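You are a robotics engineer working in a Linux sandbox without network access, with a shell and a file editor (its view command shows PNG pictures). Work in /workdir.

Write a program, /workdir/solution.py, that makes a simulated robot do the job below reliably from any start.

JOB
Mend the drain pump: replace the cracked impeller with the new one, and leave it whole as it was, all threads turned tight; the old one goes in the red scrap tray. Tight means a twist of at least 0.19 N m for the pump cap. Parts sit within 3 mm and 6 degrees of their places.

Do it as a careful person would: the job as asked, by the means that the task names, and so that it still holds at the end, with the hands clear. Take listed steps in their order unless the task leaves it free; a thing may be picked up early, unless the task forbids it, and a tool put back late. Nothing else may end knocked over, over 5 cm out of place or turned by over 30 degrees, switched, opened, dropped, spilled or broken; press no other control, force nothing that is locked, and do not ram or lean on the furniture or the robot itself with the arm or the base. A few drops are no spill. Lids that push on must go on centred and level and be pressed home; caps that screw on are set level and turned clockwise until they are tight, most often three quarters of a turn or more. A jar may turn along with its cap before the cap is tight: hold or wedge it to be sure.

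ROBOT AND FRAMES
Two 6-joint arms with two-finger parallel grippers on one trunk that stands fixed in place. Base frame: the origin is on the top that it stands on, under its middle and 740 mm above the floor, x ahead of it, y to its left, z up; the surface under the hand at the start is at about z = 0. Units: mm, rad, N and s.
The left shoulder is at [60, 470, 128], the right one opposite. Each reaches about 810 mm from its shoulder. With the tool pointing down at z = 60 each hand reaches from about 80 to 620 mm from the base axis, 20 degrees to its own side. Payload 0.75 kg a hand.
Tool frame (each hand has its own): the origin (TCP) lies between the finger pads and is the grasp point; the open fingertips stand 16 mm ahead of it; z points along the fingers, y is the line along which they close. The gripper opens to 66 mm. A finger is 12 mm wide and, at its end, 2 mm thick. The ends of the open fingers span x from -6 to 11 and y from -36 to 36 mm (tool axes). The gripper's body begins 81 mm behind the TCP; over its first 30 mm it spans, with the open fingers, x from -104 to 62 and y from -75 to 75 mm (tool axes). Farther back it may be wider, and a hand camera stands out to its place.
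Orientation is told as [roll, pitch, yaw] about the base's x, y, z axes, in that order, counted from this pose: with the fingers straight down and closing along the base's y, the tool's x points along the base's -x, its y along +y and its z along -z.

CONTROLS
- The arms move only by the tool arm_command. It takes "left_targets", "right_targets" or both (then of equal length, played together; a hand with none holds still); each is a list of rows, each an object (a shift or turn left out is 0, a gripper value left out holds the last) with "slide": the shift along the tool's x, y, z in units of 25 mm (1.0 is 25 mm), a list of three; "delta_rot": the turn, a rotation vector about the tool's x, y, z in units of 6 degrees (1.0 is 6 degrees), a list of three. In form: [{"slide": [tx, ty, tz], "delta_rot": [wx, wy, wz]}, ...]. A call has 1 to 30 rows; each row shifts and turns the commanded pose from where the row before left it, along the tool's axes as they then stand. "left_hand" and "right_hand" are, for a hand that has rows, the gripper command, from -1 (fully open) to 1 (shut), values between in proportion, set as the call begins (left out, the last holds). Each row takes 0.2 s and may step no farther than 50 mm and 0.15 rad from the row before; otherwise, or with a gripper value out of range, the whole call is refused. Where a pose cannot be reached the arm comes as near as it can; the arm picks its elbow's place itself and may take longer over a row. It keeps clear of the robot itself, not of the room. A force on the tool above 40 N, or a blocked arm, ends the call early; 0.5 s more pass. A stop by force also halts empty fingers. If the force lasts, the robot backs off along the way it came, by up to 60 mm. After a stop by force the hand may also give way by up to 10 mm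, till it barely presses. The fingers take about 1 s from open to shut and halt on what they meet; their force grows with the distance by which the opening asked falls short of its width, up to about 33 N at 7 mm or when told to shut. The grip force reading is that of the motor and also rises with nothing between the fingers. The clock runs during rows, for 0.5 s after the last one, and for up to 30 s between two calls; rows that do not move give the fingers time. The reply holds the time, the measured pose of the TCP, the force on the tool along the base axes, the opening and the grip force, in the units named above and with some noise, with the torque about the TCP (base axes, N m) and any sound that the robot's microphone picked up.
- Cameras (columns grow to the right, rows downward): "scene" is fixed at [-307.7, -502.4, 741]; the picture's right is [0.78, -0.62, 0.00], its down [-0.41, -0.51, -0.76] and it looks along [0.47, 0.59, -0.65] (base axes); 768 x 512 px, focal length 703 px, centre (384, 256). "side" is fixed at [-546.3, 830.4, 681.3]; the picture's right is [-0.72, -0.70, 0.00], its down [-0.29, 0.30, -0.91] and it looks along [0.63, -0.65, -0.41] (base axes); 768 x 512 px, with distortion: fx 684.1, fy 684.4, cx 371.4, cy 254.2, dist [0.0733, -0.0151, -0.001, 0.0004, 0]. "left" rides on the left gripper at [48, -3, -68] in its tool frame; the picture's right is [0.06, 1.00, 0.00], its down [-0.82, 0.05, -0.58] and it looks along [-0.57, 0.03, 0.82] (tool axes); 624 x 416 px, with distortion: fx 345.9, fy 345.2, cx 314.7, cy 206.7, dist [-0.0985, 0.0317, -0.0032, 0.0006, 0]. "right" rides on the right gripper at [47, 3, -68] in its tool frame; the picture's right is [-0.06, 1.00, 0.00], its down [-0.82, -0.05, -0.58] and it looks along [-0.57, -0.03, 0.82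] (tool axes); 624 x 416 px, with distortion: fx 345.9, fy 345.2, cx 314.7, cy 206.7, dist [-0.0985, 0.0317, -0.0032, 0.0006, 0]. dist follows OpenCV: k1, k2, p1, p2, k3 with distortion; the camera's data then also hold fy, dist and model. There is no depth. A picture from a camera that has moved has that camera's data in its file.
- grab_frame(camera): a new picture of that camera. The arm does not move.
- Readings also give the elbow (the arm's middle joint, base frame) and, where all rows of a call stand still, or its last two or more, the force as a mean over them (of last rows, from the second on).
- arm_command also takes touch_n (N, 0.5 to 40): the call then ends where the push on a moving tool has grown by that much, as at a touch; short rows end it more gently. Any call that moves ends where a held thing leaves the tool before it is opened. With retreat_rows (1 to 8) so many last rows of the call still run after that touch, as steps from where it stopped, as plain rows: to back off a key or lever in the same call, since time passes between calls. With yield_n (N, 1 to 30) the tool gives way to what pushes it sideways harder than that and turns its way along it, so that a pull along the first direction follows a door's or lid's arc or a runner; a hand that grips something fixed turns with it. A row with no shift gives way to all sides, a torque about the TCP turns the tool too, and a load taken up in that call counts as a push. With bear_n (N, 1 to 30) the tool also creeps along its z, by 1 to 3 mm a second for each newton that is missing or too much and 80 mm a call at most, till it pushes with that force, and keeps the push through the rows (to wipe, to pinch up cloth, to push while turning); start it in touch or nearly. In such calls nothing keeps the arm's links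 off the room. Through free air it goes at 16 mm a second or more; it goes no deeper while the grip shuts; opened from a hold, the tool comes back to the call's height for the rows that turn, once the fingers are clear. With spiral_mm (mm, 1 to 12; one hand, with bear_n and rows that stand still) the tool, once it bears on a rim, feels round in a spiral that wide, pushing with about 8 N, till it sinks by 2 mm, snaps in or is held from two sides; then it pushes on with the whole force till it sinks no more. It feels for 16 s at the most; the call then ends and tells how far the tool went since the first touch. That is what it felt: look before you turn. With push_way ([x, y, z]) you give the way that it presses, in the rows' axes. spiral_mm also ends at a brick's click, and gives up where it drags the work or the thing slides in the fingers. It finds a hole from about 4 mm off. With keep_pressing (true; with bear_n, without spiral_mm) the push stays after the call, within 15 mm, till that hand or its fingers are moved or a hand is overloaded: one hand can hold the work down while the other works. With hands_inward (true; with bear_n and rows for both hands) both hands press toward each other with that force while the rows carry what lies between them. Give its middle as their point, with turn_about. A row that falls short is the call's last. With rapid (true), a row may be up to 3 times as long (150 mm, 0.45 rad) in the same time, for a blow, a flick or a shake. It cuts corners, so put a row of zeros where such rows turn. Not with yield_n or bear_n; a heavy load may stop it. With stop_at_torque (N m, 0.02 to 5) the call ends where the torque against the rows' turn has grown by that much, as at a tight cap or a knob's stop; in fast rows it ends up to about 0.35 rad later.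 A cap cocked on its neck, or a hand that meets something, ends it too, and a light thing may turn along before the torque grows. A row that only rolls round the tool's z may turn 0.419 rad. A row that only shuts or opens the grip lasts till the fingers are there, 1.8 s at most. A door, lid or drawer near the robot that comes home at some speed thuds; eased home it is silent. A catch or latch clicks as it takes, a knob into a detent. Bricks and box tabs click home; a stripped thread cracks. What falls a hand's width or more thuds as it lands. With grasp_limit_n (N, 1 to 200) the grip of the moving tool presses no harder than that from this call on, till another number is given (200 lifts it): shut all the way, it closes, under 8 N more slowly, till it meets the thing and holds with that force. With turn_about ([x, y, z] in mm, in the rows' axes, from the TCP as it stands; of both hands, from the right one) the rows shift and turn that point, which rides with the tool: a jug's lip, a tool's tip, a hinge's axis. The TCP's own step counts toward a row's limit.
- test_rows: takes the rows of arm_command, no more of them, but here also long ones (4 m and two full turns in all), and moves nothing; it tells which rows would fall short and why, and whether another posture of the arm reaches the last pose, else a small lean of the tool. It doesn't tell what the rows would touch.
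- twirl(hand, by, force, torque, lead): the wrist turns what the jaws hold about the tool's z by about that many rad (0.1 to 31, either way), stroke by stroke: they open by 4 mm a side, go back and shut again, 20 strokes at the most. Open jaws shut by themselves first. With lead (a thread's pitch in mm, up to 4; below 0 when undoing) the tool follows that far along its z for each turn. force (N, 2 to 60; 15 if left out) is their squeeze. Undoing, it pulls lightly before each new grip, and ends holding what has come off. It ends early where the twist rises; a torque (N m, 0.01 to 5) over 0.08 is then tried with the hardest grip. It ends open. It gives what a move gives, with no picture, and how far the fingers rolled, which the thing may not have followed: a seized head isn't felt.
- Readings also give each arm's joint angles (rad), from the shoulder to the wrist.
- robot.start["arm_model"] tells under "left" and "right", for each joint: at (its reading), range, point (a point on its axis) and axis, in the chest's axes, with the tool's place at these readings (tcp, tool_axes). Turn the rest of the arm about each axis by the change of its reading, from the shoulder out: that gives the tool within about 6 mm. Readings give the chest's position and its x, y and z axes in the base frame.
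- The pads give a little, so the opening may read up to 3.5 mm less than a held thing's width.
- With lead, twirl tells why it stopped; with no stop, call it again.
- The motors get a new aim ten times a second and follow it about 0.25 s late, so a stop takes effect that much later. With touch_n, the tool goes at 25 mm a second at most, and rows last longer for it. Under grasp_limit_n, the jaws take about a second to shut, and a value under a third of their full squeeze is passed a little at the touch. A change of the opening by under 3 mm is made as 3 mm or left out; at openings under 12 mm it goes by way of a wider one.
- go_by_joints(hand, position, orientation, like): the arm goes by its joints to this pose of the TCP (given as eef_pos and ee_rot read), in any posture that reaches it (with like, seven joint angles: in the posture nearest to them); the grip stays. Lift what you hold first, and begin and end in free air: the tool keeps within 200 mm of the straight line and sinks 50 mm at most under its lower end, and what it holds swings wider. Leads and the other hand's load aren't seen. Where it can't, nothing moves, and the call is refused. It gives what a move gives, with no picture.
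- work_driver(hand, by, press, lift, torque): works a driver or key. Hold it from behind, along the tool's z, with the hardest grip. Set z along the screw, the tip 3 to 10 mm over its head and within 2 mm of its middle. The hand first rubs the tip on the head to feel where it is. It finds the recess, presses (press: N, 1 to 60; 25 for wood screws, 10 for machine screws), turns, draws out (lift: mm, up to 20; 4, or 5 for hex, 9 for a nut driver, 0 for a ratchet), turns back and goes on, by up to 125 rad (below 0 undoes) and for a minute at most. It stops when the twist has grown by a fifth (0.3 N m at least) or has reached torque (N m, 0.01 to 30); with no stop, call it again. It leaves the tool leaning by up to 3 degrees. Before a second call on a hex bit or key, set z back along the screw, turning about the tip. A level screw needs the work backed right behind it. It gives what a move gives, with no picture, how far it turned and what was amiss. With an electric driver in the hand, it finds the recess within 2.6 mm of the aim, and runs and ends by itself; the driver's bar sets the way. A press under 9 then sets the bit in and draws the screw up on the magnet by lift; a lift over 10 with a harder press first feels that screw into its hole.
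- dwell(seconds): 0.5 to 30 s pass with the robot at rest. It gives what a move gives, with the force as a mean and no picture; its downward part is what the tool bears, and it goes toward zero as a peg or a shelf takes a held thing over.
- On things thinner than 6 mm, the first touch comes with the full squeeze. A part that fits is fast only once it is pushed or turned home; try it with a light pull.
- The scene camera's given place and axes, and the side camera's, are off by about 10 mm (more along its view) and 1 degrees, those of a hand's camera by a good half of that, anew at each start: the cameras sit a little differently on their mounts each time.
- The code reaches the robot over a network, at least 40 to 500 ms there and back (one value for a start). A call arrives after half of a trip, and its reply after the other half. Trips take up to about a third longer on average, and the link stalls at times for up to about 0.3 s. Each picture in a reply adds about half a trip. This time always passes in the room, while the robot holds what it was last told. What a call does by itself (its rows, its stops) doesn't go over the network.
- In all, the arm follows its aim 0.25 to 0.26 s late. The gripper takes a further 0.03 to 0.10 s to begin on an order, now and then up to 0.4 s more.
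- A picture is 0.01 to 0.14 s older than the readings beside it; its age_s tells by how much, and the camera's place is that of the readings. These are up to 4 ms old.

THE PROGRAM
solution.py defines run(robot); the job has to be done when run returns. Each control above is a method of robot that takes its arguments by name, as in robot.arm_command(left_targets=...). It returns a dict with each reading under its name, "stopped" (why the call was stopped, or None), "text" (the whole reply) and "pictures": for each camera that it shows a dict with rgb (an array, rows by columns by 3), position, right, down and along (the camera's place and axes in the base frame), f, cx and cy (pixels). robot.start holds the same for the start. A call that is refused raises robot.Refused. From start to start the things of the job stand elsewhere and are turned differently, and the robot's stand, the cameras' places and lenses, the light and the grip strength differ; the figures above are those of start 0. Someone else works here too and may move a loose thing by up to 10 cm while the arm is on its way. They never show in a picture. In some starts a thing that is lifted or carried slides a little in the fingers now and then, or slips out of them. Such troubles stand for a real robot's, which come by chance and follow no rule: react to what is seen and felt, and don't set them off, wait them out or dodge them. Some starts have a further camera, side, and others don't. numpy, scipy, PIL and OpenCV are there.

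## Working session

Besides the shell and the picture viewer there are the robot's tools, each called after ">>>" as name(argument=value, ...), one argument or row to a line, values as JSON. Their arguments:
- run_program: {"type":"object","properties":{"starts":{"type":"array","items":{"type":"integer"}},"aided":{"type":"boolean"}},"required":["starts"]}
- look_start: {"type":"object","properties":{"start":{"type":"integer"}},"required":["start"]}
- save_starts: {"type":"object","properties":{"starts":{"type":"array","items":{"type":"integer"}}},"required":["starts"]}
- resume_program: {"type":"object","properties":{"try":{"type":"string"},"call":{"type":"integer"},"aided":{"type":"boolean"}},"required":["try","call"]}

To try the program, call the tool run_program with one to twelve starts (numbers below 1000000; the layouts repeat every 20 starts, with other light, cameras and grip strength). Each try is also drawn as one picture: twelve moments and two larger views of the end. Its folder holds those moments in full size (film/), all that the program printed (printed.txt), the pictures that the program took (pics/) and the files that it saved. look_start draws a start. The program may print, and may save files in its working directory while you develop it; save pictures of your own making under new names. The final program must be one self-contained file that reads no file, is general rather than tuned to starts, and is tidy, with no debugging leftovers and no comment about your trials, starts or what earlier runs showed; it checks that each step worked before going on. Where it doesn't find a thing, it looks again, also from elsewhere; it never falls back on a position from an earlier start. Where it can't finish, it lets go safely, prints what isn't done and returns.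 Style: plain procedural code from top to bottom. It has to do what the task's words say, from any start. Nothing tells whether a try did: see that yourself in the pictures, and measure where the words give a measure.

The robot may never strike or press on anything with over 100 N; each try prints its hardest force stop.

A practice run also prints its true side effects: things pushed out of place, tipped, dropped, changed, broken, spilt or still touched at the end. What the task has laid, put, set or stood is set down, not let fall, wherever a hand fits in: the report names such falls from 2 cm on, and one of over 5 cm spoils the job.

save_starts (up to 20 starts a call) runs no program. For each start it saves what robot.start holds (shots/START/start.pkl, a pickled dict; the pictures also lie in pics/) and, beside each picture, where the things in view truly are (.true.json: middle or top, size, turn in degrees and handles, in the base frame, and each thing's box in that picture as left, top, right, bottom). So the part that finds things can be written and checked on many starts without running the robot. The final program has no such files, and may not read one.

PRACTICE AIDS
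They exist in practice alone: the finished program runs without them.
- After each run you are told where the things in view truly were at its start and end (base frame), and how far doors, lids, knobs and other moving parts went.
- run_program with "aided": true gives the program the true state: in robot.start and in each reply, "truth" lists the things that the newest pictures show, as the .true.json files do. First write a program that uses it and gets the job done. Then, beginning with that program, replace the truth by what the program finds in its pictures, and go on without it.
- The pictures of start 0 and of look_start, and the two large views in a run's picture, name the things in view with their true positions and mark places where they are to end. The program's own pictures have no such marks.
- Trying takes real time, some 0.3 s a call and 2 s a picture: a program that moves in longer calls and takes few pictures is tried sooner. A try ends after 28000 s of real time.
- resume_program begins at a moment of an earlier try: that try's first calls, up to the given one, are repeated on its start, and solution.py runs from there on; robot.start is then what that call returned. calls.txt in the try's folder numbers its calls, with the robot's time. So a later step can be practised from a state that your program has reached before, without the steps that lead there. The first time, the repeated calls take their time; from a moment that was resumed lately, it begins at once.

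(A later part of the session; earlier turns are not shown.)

>>> run_program(
  starts=[15,4,5,6,7,8],
  aided=true,
)

```text
start 15: the program ran to its end; ended at 904 s after 560 calls; force stops 0; side effects: none; picture: runs/019_start15/film.png
truly, at the start (base frame, mm): drain pump middle [391.0, -13.0, 54.0], turned -100.0 degrees; new impeller middle [266.0, 242.0, 17.0], turned -102.0 degrees; pump cap middle [391.0, -13.0, 115.0], turned -100.0 degrees; pump scrap top [323.0, -287.0, 4.0], turned -98.0 degrees; red scrap tray middle [323.0, -287.0, 6.0], turned -98.0 degrees; green spares tray middle [316.0, 277.0, 6.0], turned -102.0 degrees; pump leaflet middle [600.0, -71.0, 133.0], turned -90.0 degrees
truly, at the end (base frame, mm): drain pump middle [396.0, -8.0, 54.0], turned -99.0 degrees; new impeller middle [396.0, -8.0, 73.0], turned 172.0 degrees; pump cap middle [396.0, -8.0, 115.0], turned -99.0 degrees; cracked impeller middle [326.0, -291.0, 17.0], turned -144.0 degrees; pump scrap top [323.0, -287.0, 4.0], turned -98.0 degrees; red scrap tray middle [323.0, -287.0, 6.0], turned -98.0 degrees; green spares tray middle [316.0, 277.0, 6.0], turned -102.0 degrees; blue tape gun middle [111.0, 694.0, 29.0], turned 10.0 degrees
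ce on the tool changed by as much as was asked; the commanded pose now lies on the row's line, as far along as 
  [521 t=841] lower['left'] RAISED Trouble('the left hand met something on its way down')
  [521 t=841] take_hold['left', 'cap', 1.24] RAISED Trouble('the left hand met something on its way down')
[521 t=841] screw_cap_on[] RAISED Trouble('the left hand met something on its way down')
screw cap on: the left hand met something on its way down
[522 t=843] > screw_cap_on[]
  [525 t=846] find_pump['left'] (374.7 30.1 0.0 | 89.1 tilt 0.0) true(372 26 0 | -91 tilt 0) off=[ 0.02 -0.05  0.09 -1.49 -0.    2.14]
  [525 t=846] find_in_pump['left', 'cap'] (375.1 29.9 98.2 | -21.1 tilt 0.0)true(372 26 99 | -21 tilt 0)
  [525 t=846] find_cap['left'] unscrewed 69.8
  [528 t=849] find_pump['left'] (374.7 29.7 0.0 | 89.0 tilt 0.0) true(372 26 0 | -91 tilt 0) off=[ 0.02 -0.05  0.09 -1.49 -0.    2.14]
  [528 t=849] find_in_pump['left', 'cap'] (375.1 29.5 98.2 | -20.6 tilt 0.0)true(372 26 99 | -21 tilt 0)
  [528 t=849] find_cap['left'] unscrewed 70.4
      [531] !! ["stopped in row 4 (left hand): the force on the tool changed by as much as was asked; the commanded pose now lies on the row's line, as far along as 
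      [532] !! ["stopped in row 2 (left hand): the force on the tool changed by as much as was asked; the commanded pose now lies on the row's line, as far along as 
  [535 t=860] take_hold['left', 'cap', 1.24] tool(375.0 29.4 131.6 | -21.0 tilt 0.5) F=[10.2, -12.6, 4.2] T=[0.22, 0.22, -0.03] op=12.9 tcp in part [-0.05 -0.19 33.45] tilt [0.33 0.33]
      [536] !! ['stopped in row 15 (left hand): the torque grew by the amount asked; the commanded pose is now the measured one']
  [536 t=865] twist['left', -2.48, 0.09]{'stop_at_torque': 0.3} True tool(374.9 30.0 130.9 | -91.1 tilt 1.1) F=[-1.2, 2.5, 0.7] T=[-0.01, 0.11, -0.17] op=12.9
  [541 t=871] find_pump['left'] (374.9 29.7 0.0 | 89.0 tilt 0.0) true(372 26 0 | -91 tilt 0) off=[ 0.02 -0.05  0.09 -1.49 -0.    2.14]
  [541 t=871] find_in_pump['left', 'cap'] (375.2 29.5 97.7 | -90.5 tilt 0.0)true(372 26 98 | -91 tilt 0)
  [541 t=871] find_cap['left'] unscrewed 0.5
[541 t=871] > tidy_up[]
  [541 t=871] > drag_pump['left']
    [544 t=874] find_pump['left'] (375.3 29.4 0.0 | 89.0 tilt 0.0) true(372 26 0 | -91 tilt 0) off=[ 0.02 -0.06  0.08 -1.51 -0.04  2.14]
    [558 t=899] find_pump['left'] (399.3 -4.6 0.0 | 81.4 tilt 0.0) true(396 -8 0 | -99 tilt 0) off=[ 0.02 -0.04  0.05 -1.52 -0.05  2.14]
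The pump is mended.

start 4: the program ran to its end; ended at 641 s after 443 calls; force stops 0; side effects: none; picture: runs/019_start4/film.png
truly, at the start (base frame, mm): drain pump middle [288.0, 7.0, 54.0], turned -90.0 degrees; new impeller middle [311.0, 255.0, 17.0], turned -90.0 degrees; pump cap middle [288.0, 7.0, 115.0], turned -90.0 degrees; pump scrap top [403.0, -242.0, 4.0], turned -86.0 degrees; green spares tray middle [353.0, 300.0, 6.0], turned -90.0 degrees; red scrap tray middle [403.0, -242.0, 6.0], turned -86.0 degrees; pump leaflet middle [589.0, 125.0, 133.0], turned -90.0 degrees
truly, at the end (base frame, mm): drain pump middle [291.0, 9.0, 54.0], turned -88.0 degrees; new impeller middle [291.0, 9.0, 73.0], turned -177.0 degrees; pump cap middle [291.0, 9.0, 115.0], turned -90.0 degrees; cracked impeller middle [405.0, -241.0, 17.0], turned -149.0 degrees; pump scrap top [403.0, -242.0, 4.0], turned -86.0 degrees; green spares tray middle [353.0, 300.0, 6.0], turned -90.0 degrees; red scrap tray middle [403.0, -242.0, 6.0], turned -86.0 degrees; blue tape gun middle [161.0, 744.0, 29.0], turned 10.0 degrees
nd_pump['left'] (290.1 11.6 0.0 | 91.8 tilt 0.0) true(291 9 0 | -88 tilt 0) off=[ 0.03 -0.06  0.02 -0.89  0.63 -2.78]
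  [400 t=571] find_in_pump['left', 'cap'] (290.4 11.4 100.9 | -103.2 tilt 0.0)true(291 9 101 | -104 tilt 0)
  [400 t=571] find_cap['left'] unscrewed 345.0
      [404] !! ["stopped in row 4 (left hand): the force on the tool changed by as much as was asked; the commanded pose now lies on the row's line, as far along as 
  [408 t=586] take_hold['left', 'cap', 1.24] tool(290.2 11.7 138.7 | 77.1 tilt 0.3) F=[-2.9, 4.9, 0.6] T=[-0.11, -0.12, -0.01] op=12.9 tcp in part [-0.21 -0.17 37.78] tilt [ 0.07 -0.25]
  [409 t=589] twist['left', -2.48, 0.2]{'stop_at_torque': 0.3} False tool(290.3 11.5 137.4 | -64.2 tilt 0.8) F=[-1.5, 2.6, 12.2] T=[0.13, 0.27, 0.04] op=12.9
  [414 t=594] find_pump['left'] (290.1 11.7 0.0 | 91.8 tilt 0.0) true(291 9 0 | -88 tilt 0) off=[ 0.03 -0.06  0.02 -0.89  0.62 -2.78]
  [414 t=594] find_in_pump['left', 'cap'] (290.3 11.5 99.4 | 117.0 tilt 0.0)true(291 9 100 | 116 tilt 0)
  [414 t=594] find_cap['left'] unscrewed 205.2
  [420 t=602] take_hold['left', 'cap', 1.24] tool(290.4 11.3 133.4 | -63.0 tilt 0.3) F=[6.5, -12.9, 0.2] T=[0.09, 0.1, 0.0] op=12.9 tcp in part [-0.22 -0.01 33.99] tilt [ 0.26 -0.01]
  [421 t=606] twist['left', -2.48, 0.2]{'stop_at_torque': 0.3} False tool(290.2 11.6 131.7 | 155.8 tilt 1.6) F=[2.1, -3.9, 12.3] T=[0.36, 0.36, 0.04] op=12.9
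  [427 t=616] find_pump['left'] (290.0 11.6 0.0 | 91.7 tilt 0.0) true(291 9 0 | -88 tilt 0) off=[ 0.03 -0.05  0.03 -0.88  0.62 -2.78]
  [427 t=616] find_in_pump['left', 'cap'] (290.3 11.5 98.4 | -25.3 tilt 0.0)true(291 9 99 | -25 tilt 0)
  [427 t=616] find_cap['left'] unscrewed 62.9
  [435 t=627] take_hold['left', 'cap', 1.24] tool(290.6 11.3 137.8 | -25.5 tilt 0.4) F=[-1.7, 2.1, -3.4] T=[-0.23, -0.12, 0.06] op=12.9 tcp in part [ 0.44  0.25 39.34] tilt [-0.02 -0.37]
      [436] !! ['stopped in row 14 (left hand): the torque grew by the amount asked; the commanded pose is now the measured one']
  [436 t=631] twist['left', -2.48, 0.09]{'stop_at_torque': 0.3} True tool(290.1 11.5 137.3 | -90.8 tilt 1.5) F=[-3.7, 8.4, -0.8] T=[-0.27, -0.05, -0.21] op=12.9
  [441 t=636] find_pump['left'] (289.8 11.6 0.0 | 91.7 tilt 0.0) true(291 9 0 | -88 tilt 0) off=[ 0.03 -0.05  0.03 -0.88  0.62 -2.78]
  [441 t=636] find_in_pump['left', 'cap'] (290.1 11.5 97.6 | -90.1 tilt 0.0)true(291 9 98 | -90 tilt 0)
  [441 t=636] find_cap['left'] unscrewed -1.8
[441 t=636] > tidy_up[]
The pump is mended.

start 5: the program ran to its end; ended at 647 s after 447 calls; force stops 0; side effects: none; picture: runs/019_start5/film.png
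truly, at the start (base frame, mm): drain pump middle [367.0, 80.0, 54.0], turned -87.0 degrees; new impeller middle [238.0, 362.0, 17.0], turned -126.0 degrees; pump cap middle [367.0, 80.0, 115.0], turned -87.0 degrees; pump scrap top [334.0, -191.0, 4.0], turned -83.0 degrees; red scrap tray middle [334.0, -191.0, 6.0], turned -83.0 degrees; green spares tray middle [299.0, 373.0, 6.0], turned -126.0 degrees; pump leaflet middle [591.0, 150.0, 133.0], turned -93.0 degrees
truly, at the end (base frame, mm): drain pump middle [367.0, 80.0, 54.0], turned -87.0 degrees; new impeller middle [367.0, 80.0, 73.0], turned -176.0 degrees; pump cap middle [367.0, 80.0, 115.0], turned -87.0 degrees; cracked impeller middle [336.0, -193.0, 17.0], turned -45.0 degrees; pump scrap top [334.0, -191.0, 4.0], turned -83.0 degrees; green spares tray middle [299.0, 373.0, 6.0], turned -126.0 degrees; red scrap tray middle [334.0, -191.0, 6.0], turned -83.0 degrees; blue tape gun middle [111.0, 794.0, 29.0], turned 10.0 degrees
] twist['left', -2.48, 0.2]{'stop_at_torque': 0.3} False tool(359.0 75.8 136.1 | -92.7 tilt 0.9) F=[0.9, -1.2, 9.6] T=[0.15, 0.36, 0.07] op=13.1
  [406 t=576] find_pump['left'] (358.3 75.8 0.0 | 92.3 tilt 0.0) true(367 80 0 | -87 tilt 0) off=[-0.01 -0.48  0.39  2.44  0.42  1.08]
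  [406 t=576] find_in_pump['left', 'cap'] (358.6 75.6 100.7 | -92.3 tilt 0.0)true(367 80 101 | -92 tilt 0)
  [406 t=576] find_cap['left'] unscrewed 355.3
  [411 t=588] take_hold['left', 'cap', 1.24] tool(358.9 76.5 134.8 | 87.7 tilt 0.4) F=[7.2, -10.7, 0.2] T=[0.19, 0.21, -0.01] op=13.1 tcp in part [-0.97 -0.14 34.07] tilt [-0.27 -0.24]
  [412 t=591] twist['left', -2.48, 0.2]{'stop_at_torque': 0.3} False tool(359.4 74.3 133.4 | -53.8 tilt 1.8) F=[3.9, -5.8, 11.3] T=[0.25, 0.33, 0.06] op=13.1
  [418 t=597] find_pump['left'] (358.5 75.5 0.0 | 92.3 tilt 0.0) true(367 80 0 | -87 tilt 0) off=[-0.01 -0.48  0.39  2.44  0.42  1.08]
  [418 t=597] find_in_pump['left', 'cap'] (358.8 75.3 99.7 | 127.2 tilt 0.0)true(367 80 100 | 127 tilt 0)
  [418 t=597] find_cap['left'] unscrewed 215.0
  [426 t=608] take_hold['left', 'cap', 1.24] tool(358.8 75.5 134.0 | -52.7 tilt 0.1) F=[-2.5, 2.9, 1.9] T=[-0.19, -0.09, -0.04] op=13.2 tcp in part [ 0.15 -0.05 34.24] tilt [ 0.05 -0.09]
  [427 t=611] twist['left', -2.48, 0.2]{'stop_at_torque': 0.3} False tool(359.1 75.1 132.5 | 165.7 tilt 0.4) F=[0.8, -1.4, 13.2] T=[0.3, 0.23, 0.06] op=13.1
  [432 t=621] find_pump['left'] (358.1 75.6 0.0 | 92.3 tilt 0.0) true(367 80 0 | -87 tilt 0) off=[-0.01 -0.48  0.39  2.44  0.42  1.08]
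  [432 t=621] find_in_pump['left', 'cap'] (358.4 75.4 98.5 | -14.5 tilt 0.0)true(367 80 99 | -13 tilt 0)
  [432 t=621] find_cap['left'] unscrewed 73.2
  [439 t=632] take_hold['left', 'cap', 1.24] tool(358.2 75.3 133.7 | -14.5 tilt 0.3) F=[-1.8, 3.7, 1.8] T=[-0.12, -0.06, -0.01] op=13.1 tcp in part [-0.24  0.01 35.2 ] tilt [-0.27 -0.02]
      [440] !! ['stopped in row 16 (left hand): the torque grew by the amount asked; the commanded pose is now the measured one']
  [440 t=636] twist['left', -2.48, 0.09]{'stop_at_torque': 0.3} True tool(358.8 75.8 132.7 | -89.1 tilt 0.5) F=[2.1, -2.6, 3.0] T=[0.12, 0.22, -0.08] op=13.2
  [445 t=642] find_pump['left'] (358.4 75.6 0.0 | 92.2 tilt 0.0) true(367 80 0 | -87 tilt 0) off=[-0.01 -0.48  0.39  2.45  0.42  1.08]
  [445 t=642] find_in_pump['left', 'cap'] (358.5 75.4 98.0 | -87.9 tilt 0.0)true(367 80 98 | -87 tilt 0)
  [445 t=642] find_cap['left'] unscrewed -0.1
[445 t=642] > tidy_up[]
The pump is mended.

start 6: the program ran to its end; ended at 202 s after 127 calls; force stops 0; side effects: none; picture: runs/019_start6/film.png
truly, at the start (base frame, mm): drain pump middle [196.0, 98.0, 54.0], turned -111.0 degrees; new impeller middle [236.0, 327.0, 17.0], turned -116.0 degrees; pump cap middle [196.0, 98.0, 115.0], turned -111.0 degrees; pump scrap top [335.0, -175.0, 4.0], turned -104.0 degrees; green spares tray middle [293.0, 349.0, 6.0], turned -116.0 degrees; pump leaflet middle [597.0, 106.0, 133.0], turned -90.0 degrees; red scrap tray middle [335.0, -175.0, 6.0], turned -104.0 degrees
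truly, at the end (base frame, mm): drain pump middle [196.0, 98.0, 54.0], turned -111.0 degrees; new impeller middle [236.0, 327.0, 17.0], turned -116.0 degrees; coin strainer middle [196.0, 98.0, 97.0], turned -111.0 degrees; pump cap middle [105.0, 216.0, 17.0], turned 101.0 degrees; pump scrap top [335.0, -175.0, 4.0], turned -104.0 degrees; green spares tray middle [293.0, 349.0, 6.0], turned -116.0 degrees; red scrap tray middle [335.0, -175.0, 6.0], turned -104.0 degrees
in_pump['left', 'cap'] (192.3 94.4 104.6 | 13.1 tilt 0.0)true(196 98 105 | 15 tilt 0)
  [109 t=169] find_cap['left'] unscrewed 844.2
  [115 t=181] take_hold['left', 'cap', -1.24] tool(192.3 94.8 141.2 | -167.0 tilt 0.2) F=[3.3, -8.4, -0.3] T=[0.19, 0.21, -0.01] op=12.9 tcp in part [ 0.07  0.11 36.63] tilt [0.12 0.18]
  [116 t=184] twist['left', 2.48] False tool(191.5 94.7 141.6 | -26.5 tilt 1.3) F=[-0.9, -1.1, 9.3] T=[0.44, 0.04, -0.04] op=12.9
  [117 t=186] comes_free['left'] True tool(190.9 97.2 145.8 | -25.7 tilt 0.3) F=[-1.1, 3.6, -3.1] T=[-0.18, -0.04, -0.03] op=12.9
  [119 t=187] measure_hold['left'] tcp in part [ 0.2   0.15 35.67] tilt [-0.22 -0.06] held(191.5 98.0 126.3 | 154.8 tilt 0.8)true(196 101 124 | 156 tilt 2)
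  [119 t=187] > set_down['left']
    [123 t=195] press['left', 3.0]{'rows': 5} tool(102.2 214.3 36.9 | -80.3 tilt 0.1) F=[0.4, -1.3, 3.6] T=[0.16, 0.06, 0.03] op=12.9 held(102.3 214.2 1.2 | 99.8 tilt 0.2)
[126 t=201] > take_strainer_out[]
  [126 t=201] find_room['left', 'strainer'] RAISED Trouble('there is no room to lay the strainer down')
[126 t=201] take_strainer_out[] RAISED Trouble('there is no room to lay the strainer down')
take strainer out: there is no room to lay the strainer down
[127 t=202] > take_strainer_out[]
  [127 t=202] find_room['left', 'strainer'] RAISED Trouble('there is no room to lay the strainer down')
[127 t=202] take_strainer_out[] RAISED Trouble('there is no room to lay the strainer down')
take strainer out: there is no room to lay the strainer down
[127 t=202] > take_strainer_out[]
  [127 t=202] find_room['left', 'strainer'] RAISED Trouble('there is no room to lay the strainer down')
[127 t=202] take_strainer_out[] RAISED Trouble('there is no room to lay the strainer down')
take strainer out: there is no room to lay the strainer down
[127 t=202] > take_strainer_out[]
  [127 t=202] find_room['left', 'strainer'] RAISED Trouble('there is no room to lay the strainer down')
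[127 t=202] take_strainer_out[] RAISED Trouble('there is no room to lay the strainer down')
take strainer out: there is no room to lay the strainer down
[127 t=202] > take_strainer_out[]
  [127 t=202] find_room['left', 'strainer'] RAISED Trouble('there is no room to lay the strainer down')
[127 t=202] take_strainer_out[] RAISED Trouble('there is no room to lay the strainer down')
take strainer out: there is no room to lay the strainer down
Not done: take strainer out, scrap old impeller, put impeller in, put strainer in, screw cap on, tidy up

start 7: the program ran to its end; ended at 639 s after 451 calls; force stops 0; side effects: none; picture: runs/019_start7/film.png
truly, at the start (base frame, mm): drain pump middle [316.0, 45.0, 54.0], turned -64.0 degrees; new impeller middle [209.0, 229.0, 17.0], turned -82.0 degrees; pump cap middle [316.0, 45.0, 115.0], turned -64.0 degrees; pump scrap top [311.0, -183.0, 4.0], turned -86.0 degrees; red scrap tray middle [311.0, -183.0, 6.0], turned -86.0 degrees; pump leaflet middle [530.0, -63.0, 133.0], turned -88.0 degrees; green spares tray middle [245.0, 279.0, 6.0], turned -82.0 degrees
truly, at the end (base frame, mm): drain pump middle [316.0, 44.0, 54.0], turned -64.0 degrees; new impeller middle [316.0, 45.0, 73.0], turned -65.0 degrees; pump cap middle [316.0, 44.0, 115.0], turned -64.0 degrees; cracked impeller middle [311.0, -182.0, 17.0], turned -123.0 degrees; pump scrap top [311.0, -183.0, 4.0], turned -86.0 degrees; green spares tray middle [245.0, 279.0, 6.0], turned -82.0 degrees; red scrap tray middle [311.0, -183.0, 6.0], turned -86.0 degrees; blue tape gun middle [61.0, 744.0, 29.0], turned 10.0 degrees
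] twist['left', -2.48, 0.2]{'stop_at_torque': 0.3} False tool(308.6 39.8 135.9 | -93.3 tilt 1.6) F=[-1.3, 3.9, 8.4] T=[0.06, 0.36, 0.09] op=13.2
  [407 t=568] find_pump['left'] (307.6 39.1 0.0 | 114.8 tilt 0.0) true(316 45 0 | -64 tilt 0) off=[-0.02 -0.53  0.12  2.78 -0.07 -0.93]
  [407 t=568] find_in_pump['left', 'cap'] (307.8 38.7 100.6 | -92.7 tilt 0.0)true(316 45 101 | -92 tilt 0)
  [407 t=568] find_cap['left'] unscrewed 332.4
  [416 t=584] take_hold['left', 'cap', 1.24] tool(308.9 39.0 137.5 | 86.8 tilt 0.0) F=[-3.9, 6.2, -0.6] T=[-0.05, -0.19, 0.04] op=13.0 tcp in part [-0.35  0.02 36.88] tilt [-0.    0.02]
  [417 t=587] twist['left', -2.48, 0.2]{'stop_at_torque': 0.3} False tool(308.9 39.0 136.3 | -54.5 tilt 0.5) F=[-0.7, 0.1, 13.4] T=[0.36, 0.32, 0.08] op=13.0
  [422 t=592] find_pump['left'] (307.4 39.2 0.0 | 114.8 tilt 0.0) true(316 45 0 | -64 tilt 0) off=[-0.02 -0.53  0.13  2.78 -0.07 -0.93]
  [422 t=592] find_in_pump['left', 'cap'] (307.8 38.9 99.5 | 126.9 tilt 0.0)true(316 45 100 | 127 tilt 0)
  [422 t=592] find_cap['left'] unscrewed 192.0
  [430 t=603] take_hold['left', 'cap', 1.24] tool(309.2 38.6 137.6 | -52.8 tilt 0.4) F=[1.6, -2.0, -2.3] T=[0.04, -0.02, 0.0] op=13.2 tcp in part [-1.05 -0.08 38.1 ] tilt [-0.37 -0.11]
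  [431 t=606] twist['left', -2.48, 0.2]{'stop_at_torque': 0.3} False tool(307.9 39.4 136.0 | 165.8 tilt 1.6) F=[-2.3, 5.2, 4.0] T=[-0.03, -0.03, 0.08] op=13.2
  [437 t=616] find_pump['left'] (307.1 39.1 0.0 | 114.9 tilt 0.0) true(316 45 0 | -64 tilt 0) off=[-0.02 -0.52  0.13  2.78 -0.07 -0.93]
  [437 t=616] find_in_pump['left', 'cap'] (307.4 38.8 98.2 | -14.2 tilt 0.0)true(316 45 99 | -13 tilt 0)
  [437 t=616] find_cap['left'] unscrewed 50.9
  [443 t=625] take_hold['left', 'cap', 1.24] tool(306.6 39.7 131.6 | -14.5 tilt 0.3) F=[0.3, -1.9, 5.4] T=[0.29, -0.05, 0.03] op=13.0 tcp in part [-1.02 -0.13 33.46] tilt [0.2  0.22]
      [444] !! ['stopped in row 12 (left hand): the torque grew by the amount asked; the commanded pose is now the measured one']
  [444 t=629] twist['left', -2.48, 0.09]{'stop_at_torque': 0.3} True tool(308.0 40.9 131.2 | -66.9 tilt 0.1) F=[2.4, -4.8, 3.4] T=[0.24, 0.01, -0.04] op=13.2
  [449 t=634] find_pump['left'] (307.3 39.0 0.0 | 114.8 tilt 0.0) true(316 44 0 | -64 tilt 0) off=[-0.02 -0.52  0.13  2.78 -0.07 -0.93]
  [449 t=634] find_in_pump['left', 'cap'] (307.7 38.7 97.7 | -64.7 tilt 0.0)true(316 44 98 | -64 tilt 0)
  [449 t=634] find_cap['left'] unscrewed 0.5
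[449 t=634] > tidy_up[]
The pump is mended.

start 8: the program ran to its end; ended at 599 s after 385 calls; force stops 0; side effects: none; picture: runs/019_start8/film.png
truly, at the start (base frame, mm): drain pump middle [284.0, -7.0, 54.0], turned -116.0 degrees; new impeller middle [243.0, 195.0, 17.0], turned -88.0 degrees; pump cap middle [284.0, -7.0, 115.0], turned -116.0 degrees; pump scrap top [369.0, -286.0, 4.0], turned -102.0 degrees; green spares tray middle [283.0, 242.0, 6.0], turned -88.0 degrees; pump leaflet middle [551.0, 89.0, 133.0], turned -95.0 degrees; red scrap tray middle [369.0, -286.0, 6.0], turned -102.0 degrees
truly, at the end (base frame, mm): drain pump middle [284.0, -7.0, 54.0], turned -116.0 degrees; new impeller middle [243.0, 195.0, 17.0], turned -88.0 degrees; pump cap middle [284.0, -7.0, 123.0], turned 62.0 degrees; pump scrap top [369.0, -286.0, 4.0], turned -102.0 degrees; green spares tray middle [283.0, 242.0, 6.0], turned -88.0 degrees; red scrap tray middle [369.0, -286.0, 6.0], turned -102.0 degrees; pump leaflet middle [551.0, 89.0, 133.0], turned -95.0 degrees
.2 138.7 | -75.1 tilt 0.3) F=[-0.3, 0.7, -0.7] T=[0.16, -0.04, -0.02] op=13.3 tcp in part [ 0.08 -0.2  37.04] tilt [0.09 0.32]
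  [364 t=570] twist['left', 2.48] False tool(291.7 -4.6 138.2 | 66.1 tilt 2.0) F=[-0.3, 1.2, 5.7] T=[0.17, -0.07, -0.06] op=13.3
  [370 t=582] find_pump['left'] (288.4 -3.6 0.0 | 64.3 tilt 0.0) true(284 -7 0 | -116 tilt 0) off=[-0.05  0.92 -0.25 -0.7  -1.11 -0.76]
  [370 t=582] fit_part['cap'] NONE
  [370 t=582] find_in_pump['left', 'cap'] RAISED Trouble('the cap lies askew in the pump')
  [370 t=582] find_cap['left'] RAISED Trouble('the cap lies askew in the pump')
[370 t=582] take_cap_off[] RAISED Trouble('the cap lies askew in the pump')
take cap off: the cap lies askew in the pump
[370 t=582] > take_cap_off[]
  [372 t=584] find_room['left', 'cap'] [148.41 166.4    0.  ]
  [375 t=587] find_pump['left'] (288.6 -3.9 0.0 | 64.6 tilt 0.0) true(284 -7 0 | -116 tilt 0) off=[-0.05  0.88 -0.27 -0.67 -1.12 -0.77]
  [375 t=587] fit_part['cap'] NONE
  [375 t=587] find_in_pump['left', 'cap'] RAISED Trouble('the cap lies askew in the pump')
  [375 t=587] find_cap['left'] RAISED Trouble('the cap lies askew in the pump')
[375 t=587] take_cap_off[] RAISED Trouble('the cap lies askew in the pump')
take cap off: the cap lies askew in the pump
[375 t=587] > take_cap_off[]
  [377 t=590] find_room['left', 'cap'] [148.59 166.13   0.  ]
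  [380 t=593] find_pump['left'] (288.5 -4.2 0.0 | 64.6 tilt 0.0) true(284 -7 0 | -116 tilt 0) off=[-0.05  0.84 -0.3  -0.65 -1.13 -0.77]
  [380 t=593] fit_part['cap'] NONE
  [380 t=593] find_in_pump['left', 'cap'] RAISED Trouble('the cap lies askew in the pump')
  [380 t=593] find_cap['left'] RAISED Trouble('the cap lies askew in the pump')
[380 t=593] take_cap_off[] RAISED Trouble('the cap lies askew in the pump')
take cap off: the cap lies askew in the pump
[380 t=593] > take_cap_off[]
  [382 t=596] find_room['left', 'cap'] [148.54 165.8    0.  ]
  [385 t=598] find_pump['left'] (288.7 -4.4 0.0 | 64.6 tilt 0.0) true(284 -7 0 | -116 tilt 0) off=[-0.05  0.81 -0.32 -0.63 -1.13 -0.78]
  [385 t=598] fit_part['cap'] NONE
  [385 t=598] find_in_pump['left', 'cap'] RAISED Trouble('the cap lies askew in the pump')
  [385 t=598] find_cap['left'] RAISED Trouble('the cap lies askew in the pump')
[385 t=598] take_cap_off[] RAISED Trouble('the cap lies askew in the pump')
take cap off: the cap lies askew in the pump
Not done: take cap off, take strainer out, scrap old impeller, put impeller in, put strainer in, screw cap on, tidy up
```

```bash
cd /workdir; for s in 15 4 5 6 7 8; do echo "== $s"; grep -e RAISED -e NONE -e REJECTED -e '!!' -e colour_share -e "move\[" -e comes_free -e calibrate_arm runs/019_start$s/printed.txt | grep -v "changed by as much" | cut -c1-190 | head -40; echo touchstops $(grep -c "changed by as much" runs/019_start$s/printed.txt); done
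```

```text
== 15
  [20 t=30] calibrate_arm['left'] (395.3 -9.5 0.0 | 80.0 tilt 0.0) true(391 -13 0 | -100 tilt 0) off=[ 0.03 -0.07  0.17 -1.55 -0.21  2.15]
  [81 t=129] drag_pump['left'] RAISED Trouble('the pump does not slide')
[81 t=129] take_cap_off[] RAISED Trouble('the pump does not slide')
  [187 t=312] comes_free['left'] True tool(375.3 29.1 139.0 | -2.7 tilt 0.5) F=[-7.4, 11.8, 0.0] T=[-0.24, -0.18, 0.01] op=12.9
  [261 t=431] calibrate_arm['right'] (369.1 23.5 0.0 | 88.6 tilt 0.0) true(372 26 0 | -91 tilt 0) off=[ 0.01 -0.02  0.33 -0.54  1.18 -0.63]
  [420 t=661] lower['left'] RAISED Trouble('the left hand met something on its way down')
  [420 t=661] take_hold['left', 'cap', 1.24] RAISED Trouble('the left hand met something on its way down')
[420 t=661] screw_cap_on[] RAISED Trouble('the left hand met something on its way down')
  [472 t=752] lower['left'] RAISED Trouble('the left hand met something on its way down')
  [472 t=752] take_hold['left', 'cap', 1.24] RAISED Trouble('the left hand met something on its way down')
[472 t=752] screw_cap_on[] RAISED Trouble('the left hand met something on its way down')
  [484 t=775] lower['left'] RAISED Trouble('the left hand met something on its way down')
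  [484 t=775] take_hold['left', 'cap', 1.24] RAISED Trouble('the left hand met something on its way down')
[484 t=775] screw_cap_on[] RAISED Trouble('the left hand met something on its way down')
  [521 t=841] lower['left'] RAISED Trouble('the left hand met something on its way down')
  [521 t=841] take_hold['left', 'cap', 1.24] RAISED Trouble('the left hand met something on its way down')
[521 t=841] screw_cap_on[] RAISED Trouble('the left hand met something on its way down')
      [536] !! ['stopped in row 15 (left hand): the torque grew by the amount asked; the commanded pose is now the measured one']
touchstops 30
== 4
  [20 t=26] calibrate_arm['left'] (288.9 8.8 0.0 | 90.0 tilt 0.0) true(288 7 0 | -90 tilt 0) off=[ 0.03 -0.04  0.06 -0.97  0.43 -2.73]
  [126 t=190] comes_free['left'] True tool(288.0 9.9 149.3 | 2.0 tilt 0.9) F=[-3.0, 8.9, -3.7] T=[-0.16, -0.14, 0.04] op=12.9
  [178 t=262] calibrate_arm['right'] (289.8 7.1 0.0 | 90.2 tilt 0.0) true(288 7 0 | -90 tilt 0) off=[ 0.01 -0.14 -0.17  0.65 -0.87 -2.98]
  [190 t=274] fit_part['cracked impeller'] NONE
      [197] !! ['stopped in row 5 (right hand): the held thing left the tool; the commanded pose is now the measured one']
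    [197 t=285] move['right']{'step': 10} RAISED Trouble('the right arm was stopped: stopped in row 5 (right hand): the held thing left the tool; the commanded pose is now the measured one')
  [197 t=285] pick_up['right', 'cracked impeller'] RAISED Trouble('the right arm was stopped: stopped in row 5 (right hand): the held thing left the tool; the commanded pose is now the measu
[197 t=285] scrap_old_impeller[] RAISED Trouble('the right arm was stopped: stopped in row 5 (right hand): the held thing left the tool; the commanded pose is now the measured one')
  [214 t=307] fit_part['cracked impeller'] NONE
    [265 t=378] move['left']{'within': 0.8} err [-0.76  0.79 -1.05 -0.25 -0.09 -0.34]
      [352] !! ['the left tool went since the first touch: [0.8, 1.4, -0.5]']
      [436] !! ['stopped in row 14 (left hand): the torque grew by the amount asked; the commanded pose is now the measured one']
touchstops 3
== 5
  [13 t=18] fit_pump[] NONE
  [27 t=35] calibrate_arm['left'] (359.2 75.4 0.0 | 92.3 tilt 0.0) true(367 80 0 | -87 tilt 0) off=[-0.01 -0.49  0.47  2.36  0.24  1.13]
  [37 t=46] fit_part['new impeller'] NONE
  [136 t=207] comes_free['left'] True tool(359.1 75.8 146.5 | -2.7 tilt 0.3) F=[-1.3, 1.7, -3.9] T=[-0.11, -0.16, -0.02] op=13.1
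  [206 t=308] calibrate_arm['right'] (366.8 81.1 0.0 | 93.5 tilt 0.0) true(367 80 0 | -87 tilt 0) off=[ 0.03  0.15  0.16  0.21 -0.51 -0.86]
      [440] !! ['stopped in row 16 (left hand): the torque grew by the amount asked; the commanded pose is now the measured one']
touchstops 0
== 6
  [20 t=25] calibrate_arm['left'] (192.3 94.6 0.0 | 68.3 tilt 0.0) true(196 98 0 | -111 tilt 0) off=[ 0.   -0.34  0.37  3.15 -0.99 -0.96]
  [117 t=186] comes_free['left'] True tool(190.9 97.2 145.8 | -25.7 tilt 0.3) F=[-1.1, 3.6, -3.1] T=[-0.18, -0.04, -0.03] op=12.9
  [126 t=201] find_room['left', 'strainer'] RAISED Trouble('there is no room to lay the strainer down')
[126 t=201] take_strainer_out[] RAISED Trouble('there is no room to lay the strainer down')
  [127 t=202] find_room['left', 'strainer'] RAISED Trouble('there is no room to lay the strainer down')
[127 t=202] take_strainer_out[] RAISED Trouble('there is no room to lay the strainer down')
  [127 t=202] find_room['left', 'strainer'] RAISED Trouble('there is no room to lay the strainer down')
[127 t=202] take_strainer_out[] RAISED Trouble('there is no room to lay the strainer down')
  [127 t=202] find_room['left', 'strainer'] RAISED Trouble('there is no room to lay the strainer down')
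[127 t=202] take_strainer_out[] RAISED Trouble('there is no room to lay the strainer down')
  [127 t=202] find_room['left', 'strainer'] RAISED Trouble('there is no room to lay the strainer down')
[127 t=202] take_strainer_out[] RAISED Trouble('there is no room to lay the strainer down')
touchstops 0
== 7
  [20 t=26] calibrate_arm['left'] (308.8 38.8 0.0 | 115.0 tilt 0.0) true(316 45 0 | -64 tilt 0) off=[-0.02 -0.57  0.22  2.67 -0.27 -0.86]
  [72 t=99] move['left']{'within': 1.0} err [ 1.05  0.04  0.18 -0.09 -0.07 -0.07]
  [131 t=196] comes_free['left'] True tool(307.7 40.9 148.0 | 26.1 tilt 0.6) F=[-4.6, 6.4, -4.5] T=[-0.13, -0.19, -0.01] op=13.2
  [206 t=303] calibrate_arm['right'] (310.7 46.6 0.0 | 116.5 tilt 0.0) true(316 45 0 | -64 tilt 0) off=[ 0.02 -0.22  0.21  0.96  0.28 -5.27]
  [293 t=412] colour_share['strainer'] 0.58
      [444] !! ['stopped in row 12 (left hand): the torque grew by the amount asked; the commanded pose is now the measured one']
touchstops 0
== 8
  [20 t=27] calibrate_arm['left'] (297.3 -2.9 0.0 | 65.0 tilt 0.0) true(284 -7 0 | -116 tilt 0) off=[-0.02  0.55 -0.39 -1.89 -1.37 -0.23]
  [50 t=66] weigh_sighting['left']{'still': False} REJECTED
  [231 t=360] lower['left'] RAISED Trouble('the left hand met something on its way down')
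  [231 t=360] take_hold['left', 'cap', -1.24] RAISED Trouble('the left hand met something on its way down')
[231 t=360] take_cap_off[] RAISED Trouble('the left hand met something on its way down')
  [370 t=582] fit_part['cap'] NONE
  [370 t=582] find_in_pump['left', 'cap'] RAISED Trouble('the cap lies askew in the pump')
  [370 t=582] find_cap['left'] RAISED Trouble('the cap lies askew in the pump')
[370 t=582] take_cap_off[] RAISED Trouble('the cap lies askew in the pump')
  [375 t=587] fit_part['cap'] NONE
  [375 t=587] find_in_pump['left', 'cap'] RAISED Trouble('the cap lies askew in the pump')
  [375 t=587] find_cap['left'] RAISED Trouble('the cap lies askew in the pump')
[375 t=587] take_cap_off[] RAISED Trouble('the cap lies askew in the pump')
  [380 t=593] fit_part['cap'] NONE
  [380 t=593] find_in_pump['left', 'cap'] RAISED Trouble('the cap lies askew in the pump')
  [380 t=593] find_cap['left'] RAISED Trouble('the cap lies askew in the pump')
[380 t=593] take_cap_off[] RAISED Trouble('the cap lies askew in the pump')
  [385 t=598] fit_part['cap'] NONE
  [385 t=598] find_in_pump['left', 'cap'] RAISED Trouble('the cap lies askew in the pump')
  [385 t=598] find_cap['left'] RAISED Trouble('the cap lies askew in the pump')
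[385 t=598] take_cap_off[] RAISED Trouble('the cap lies askew in the pump')
touchstops 28
```

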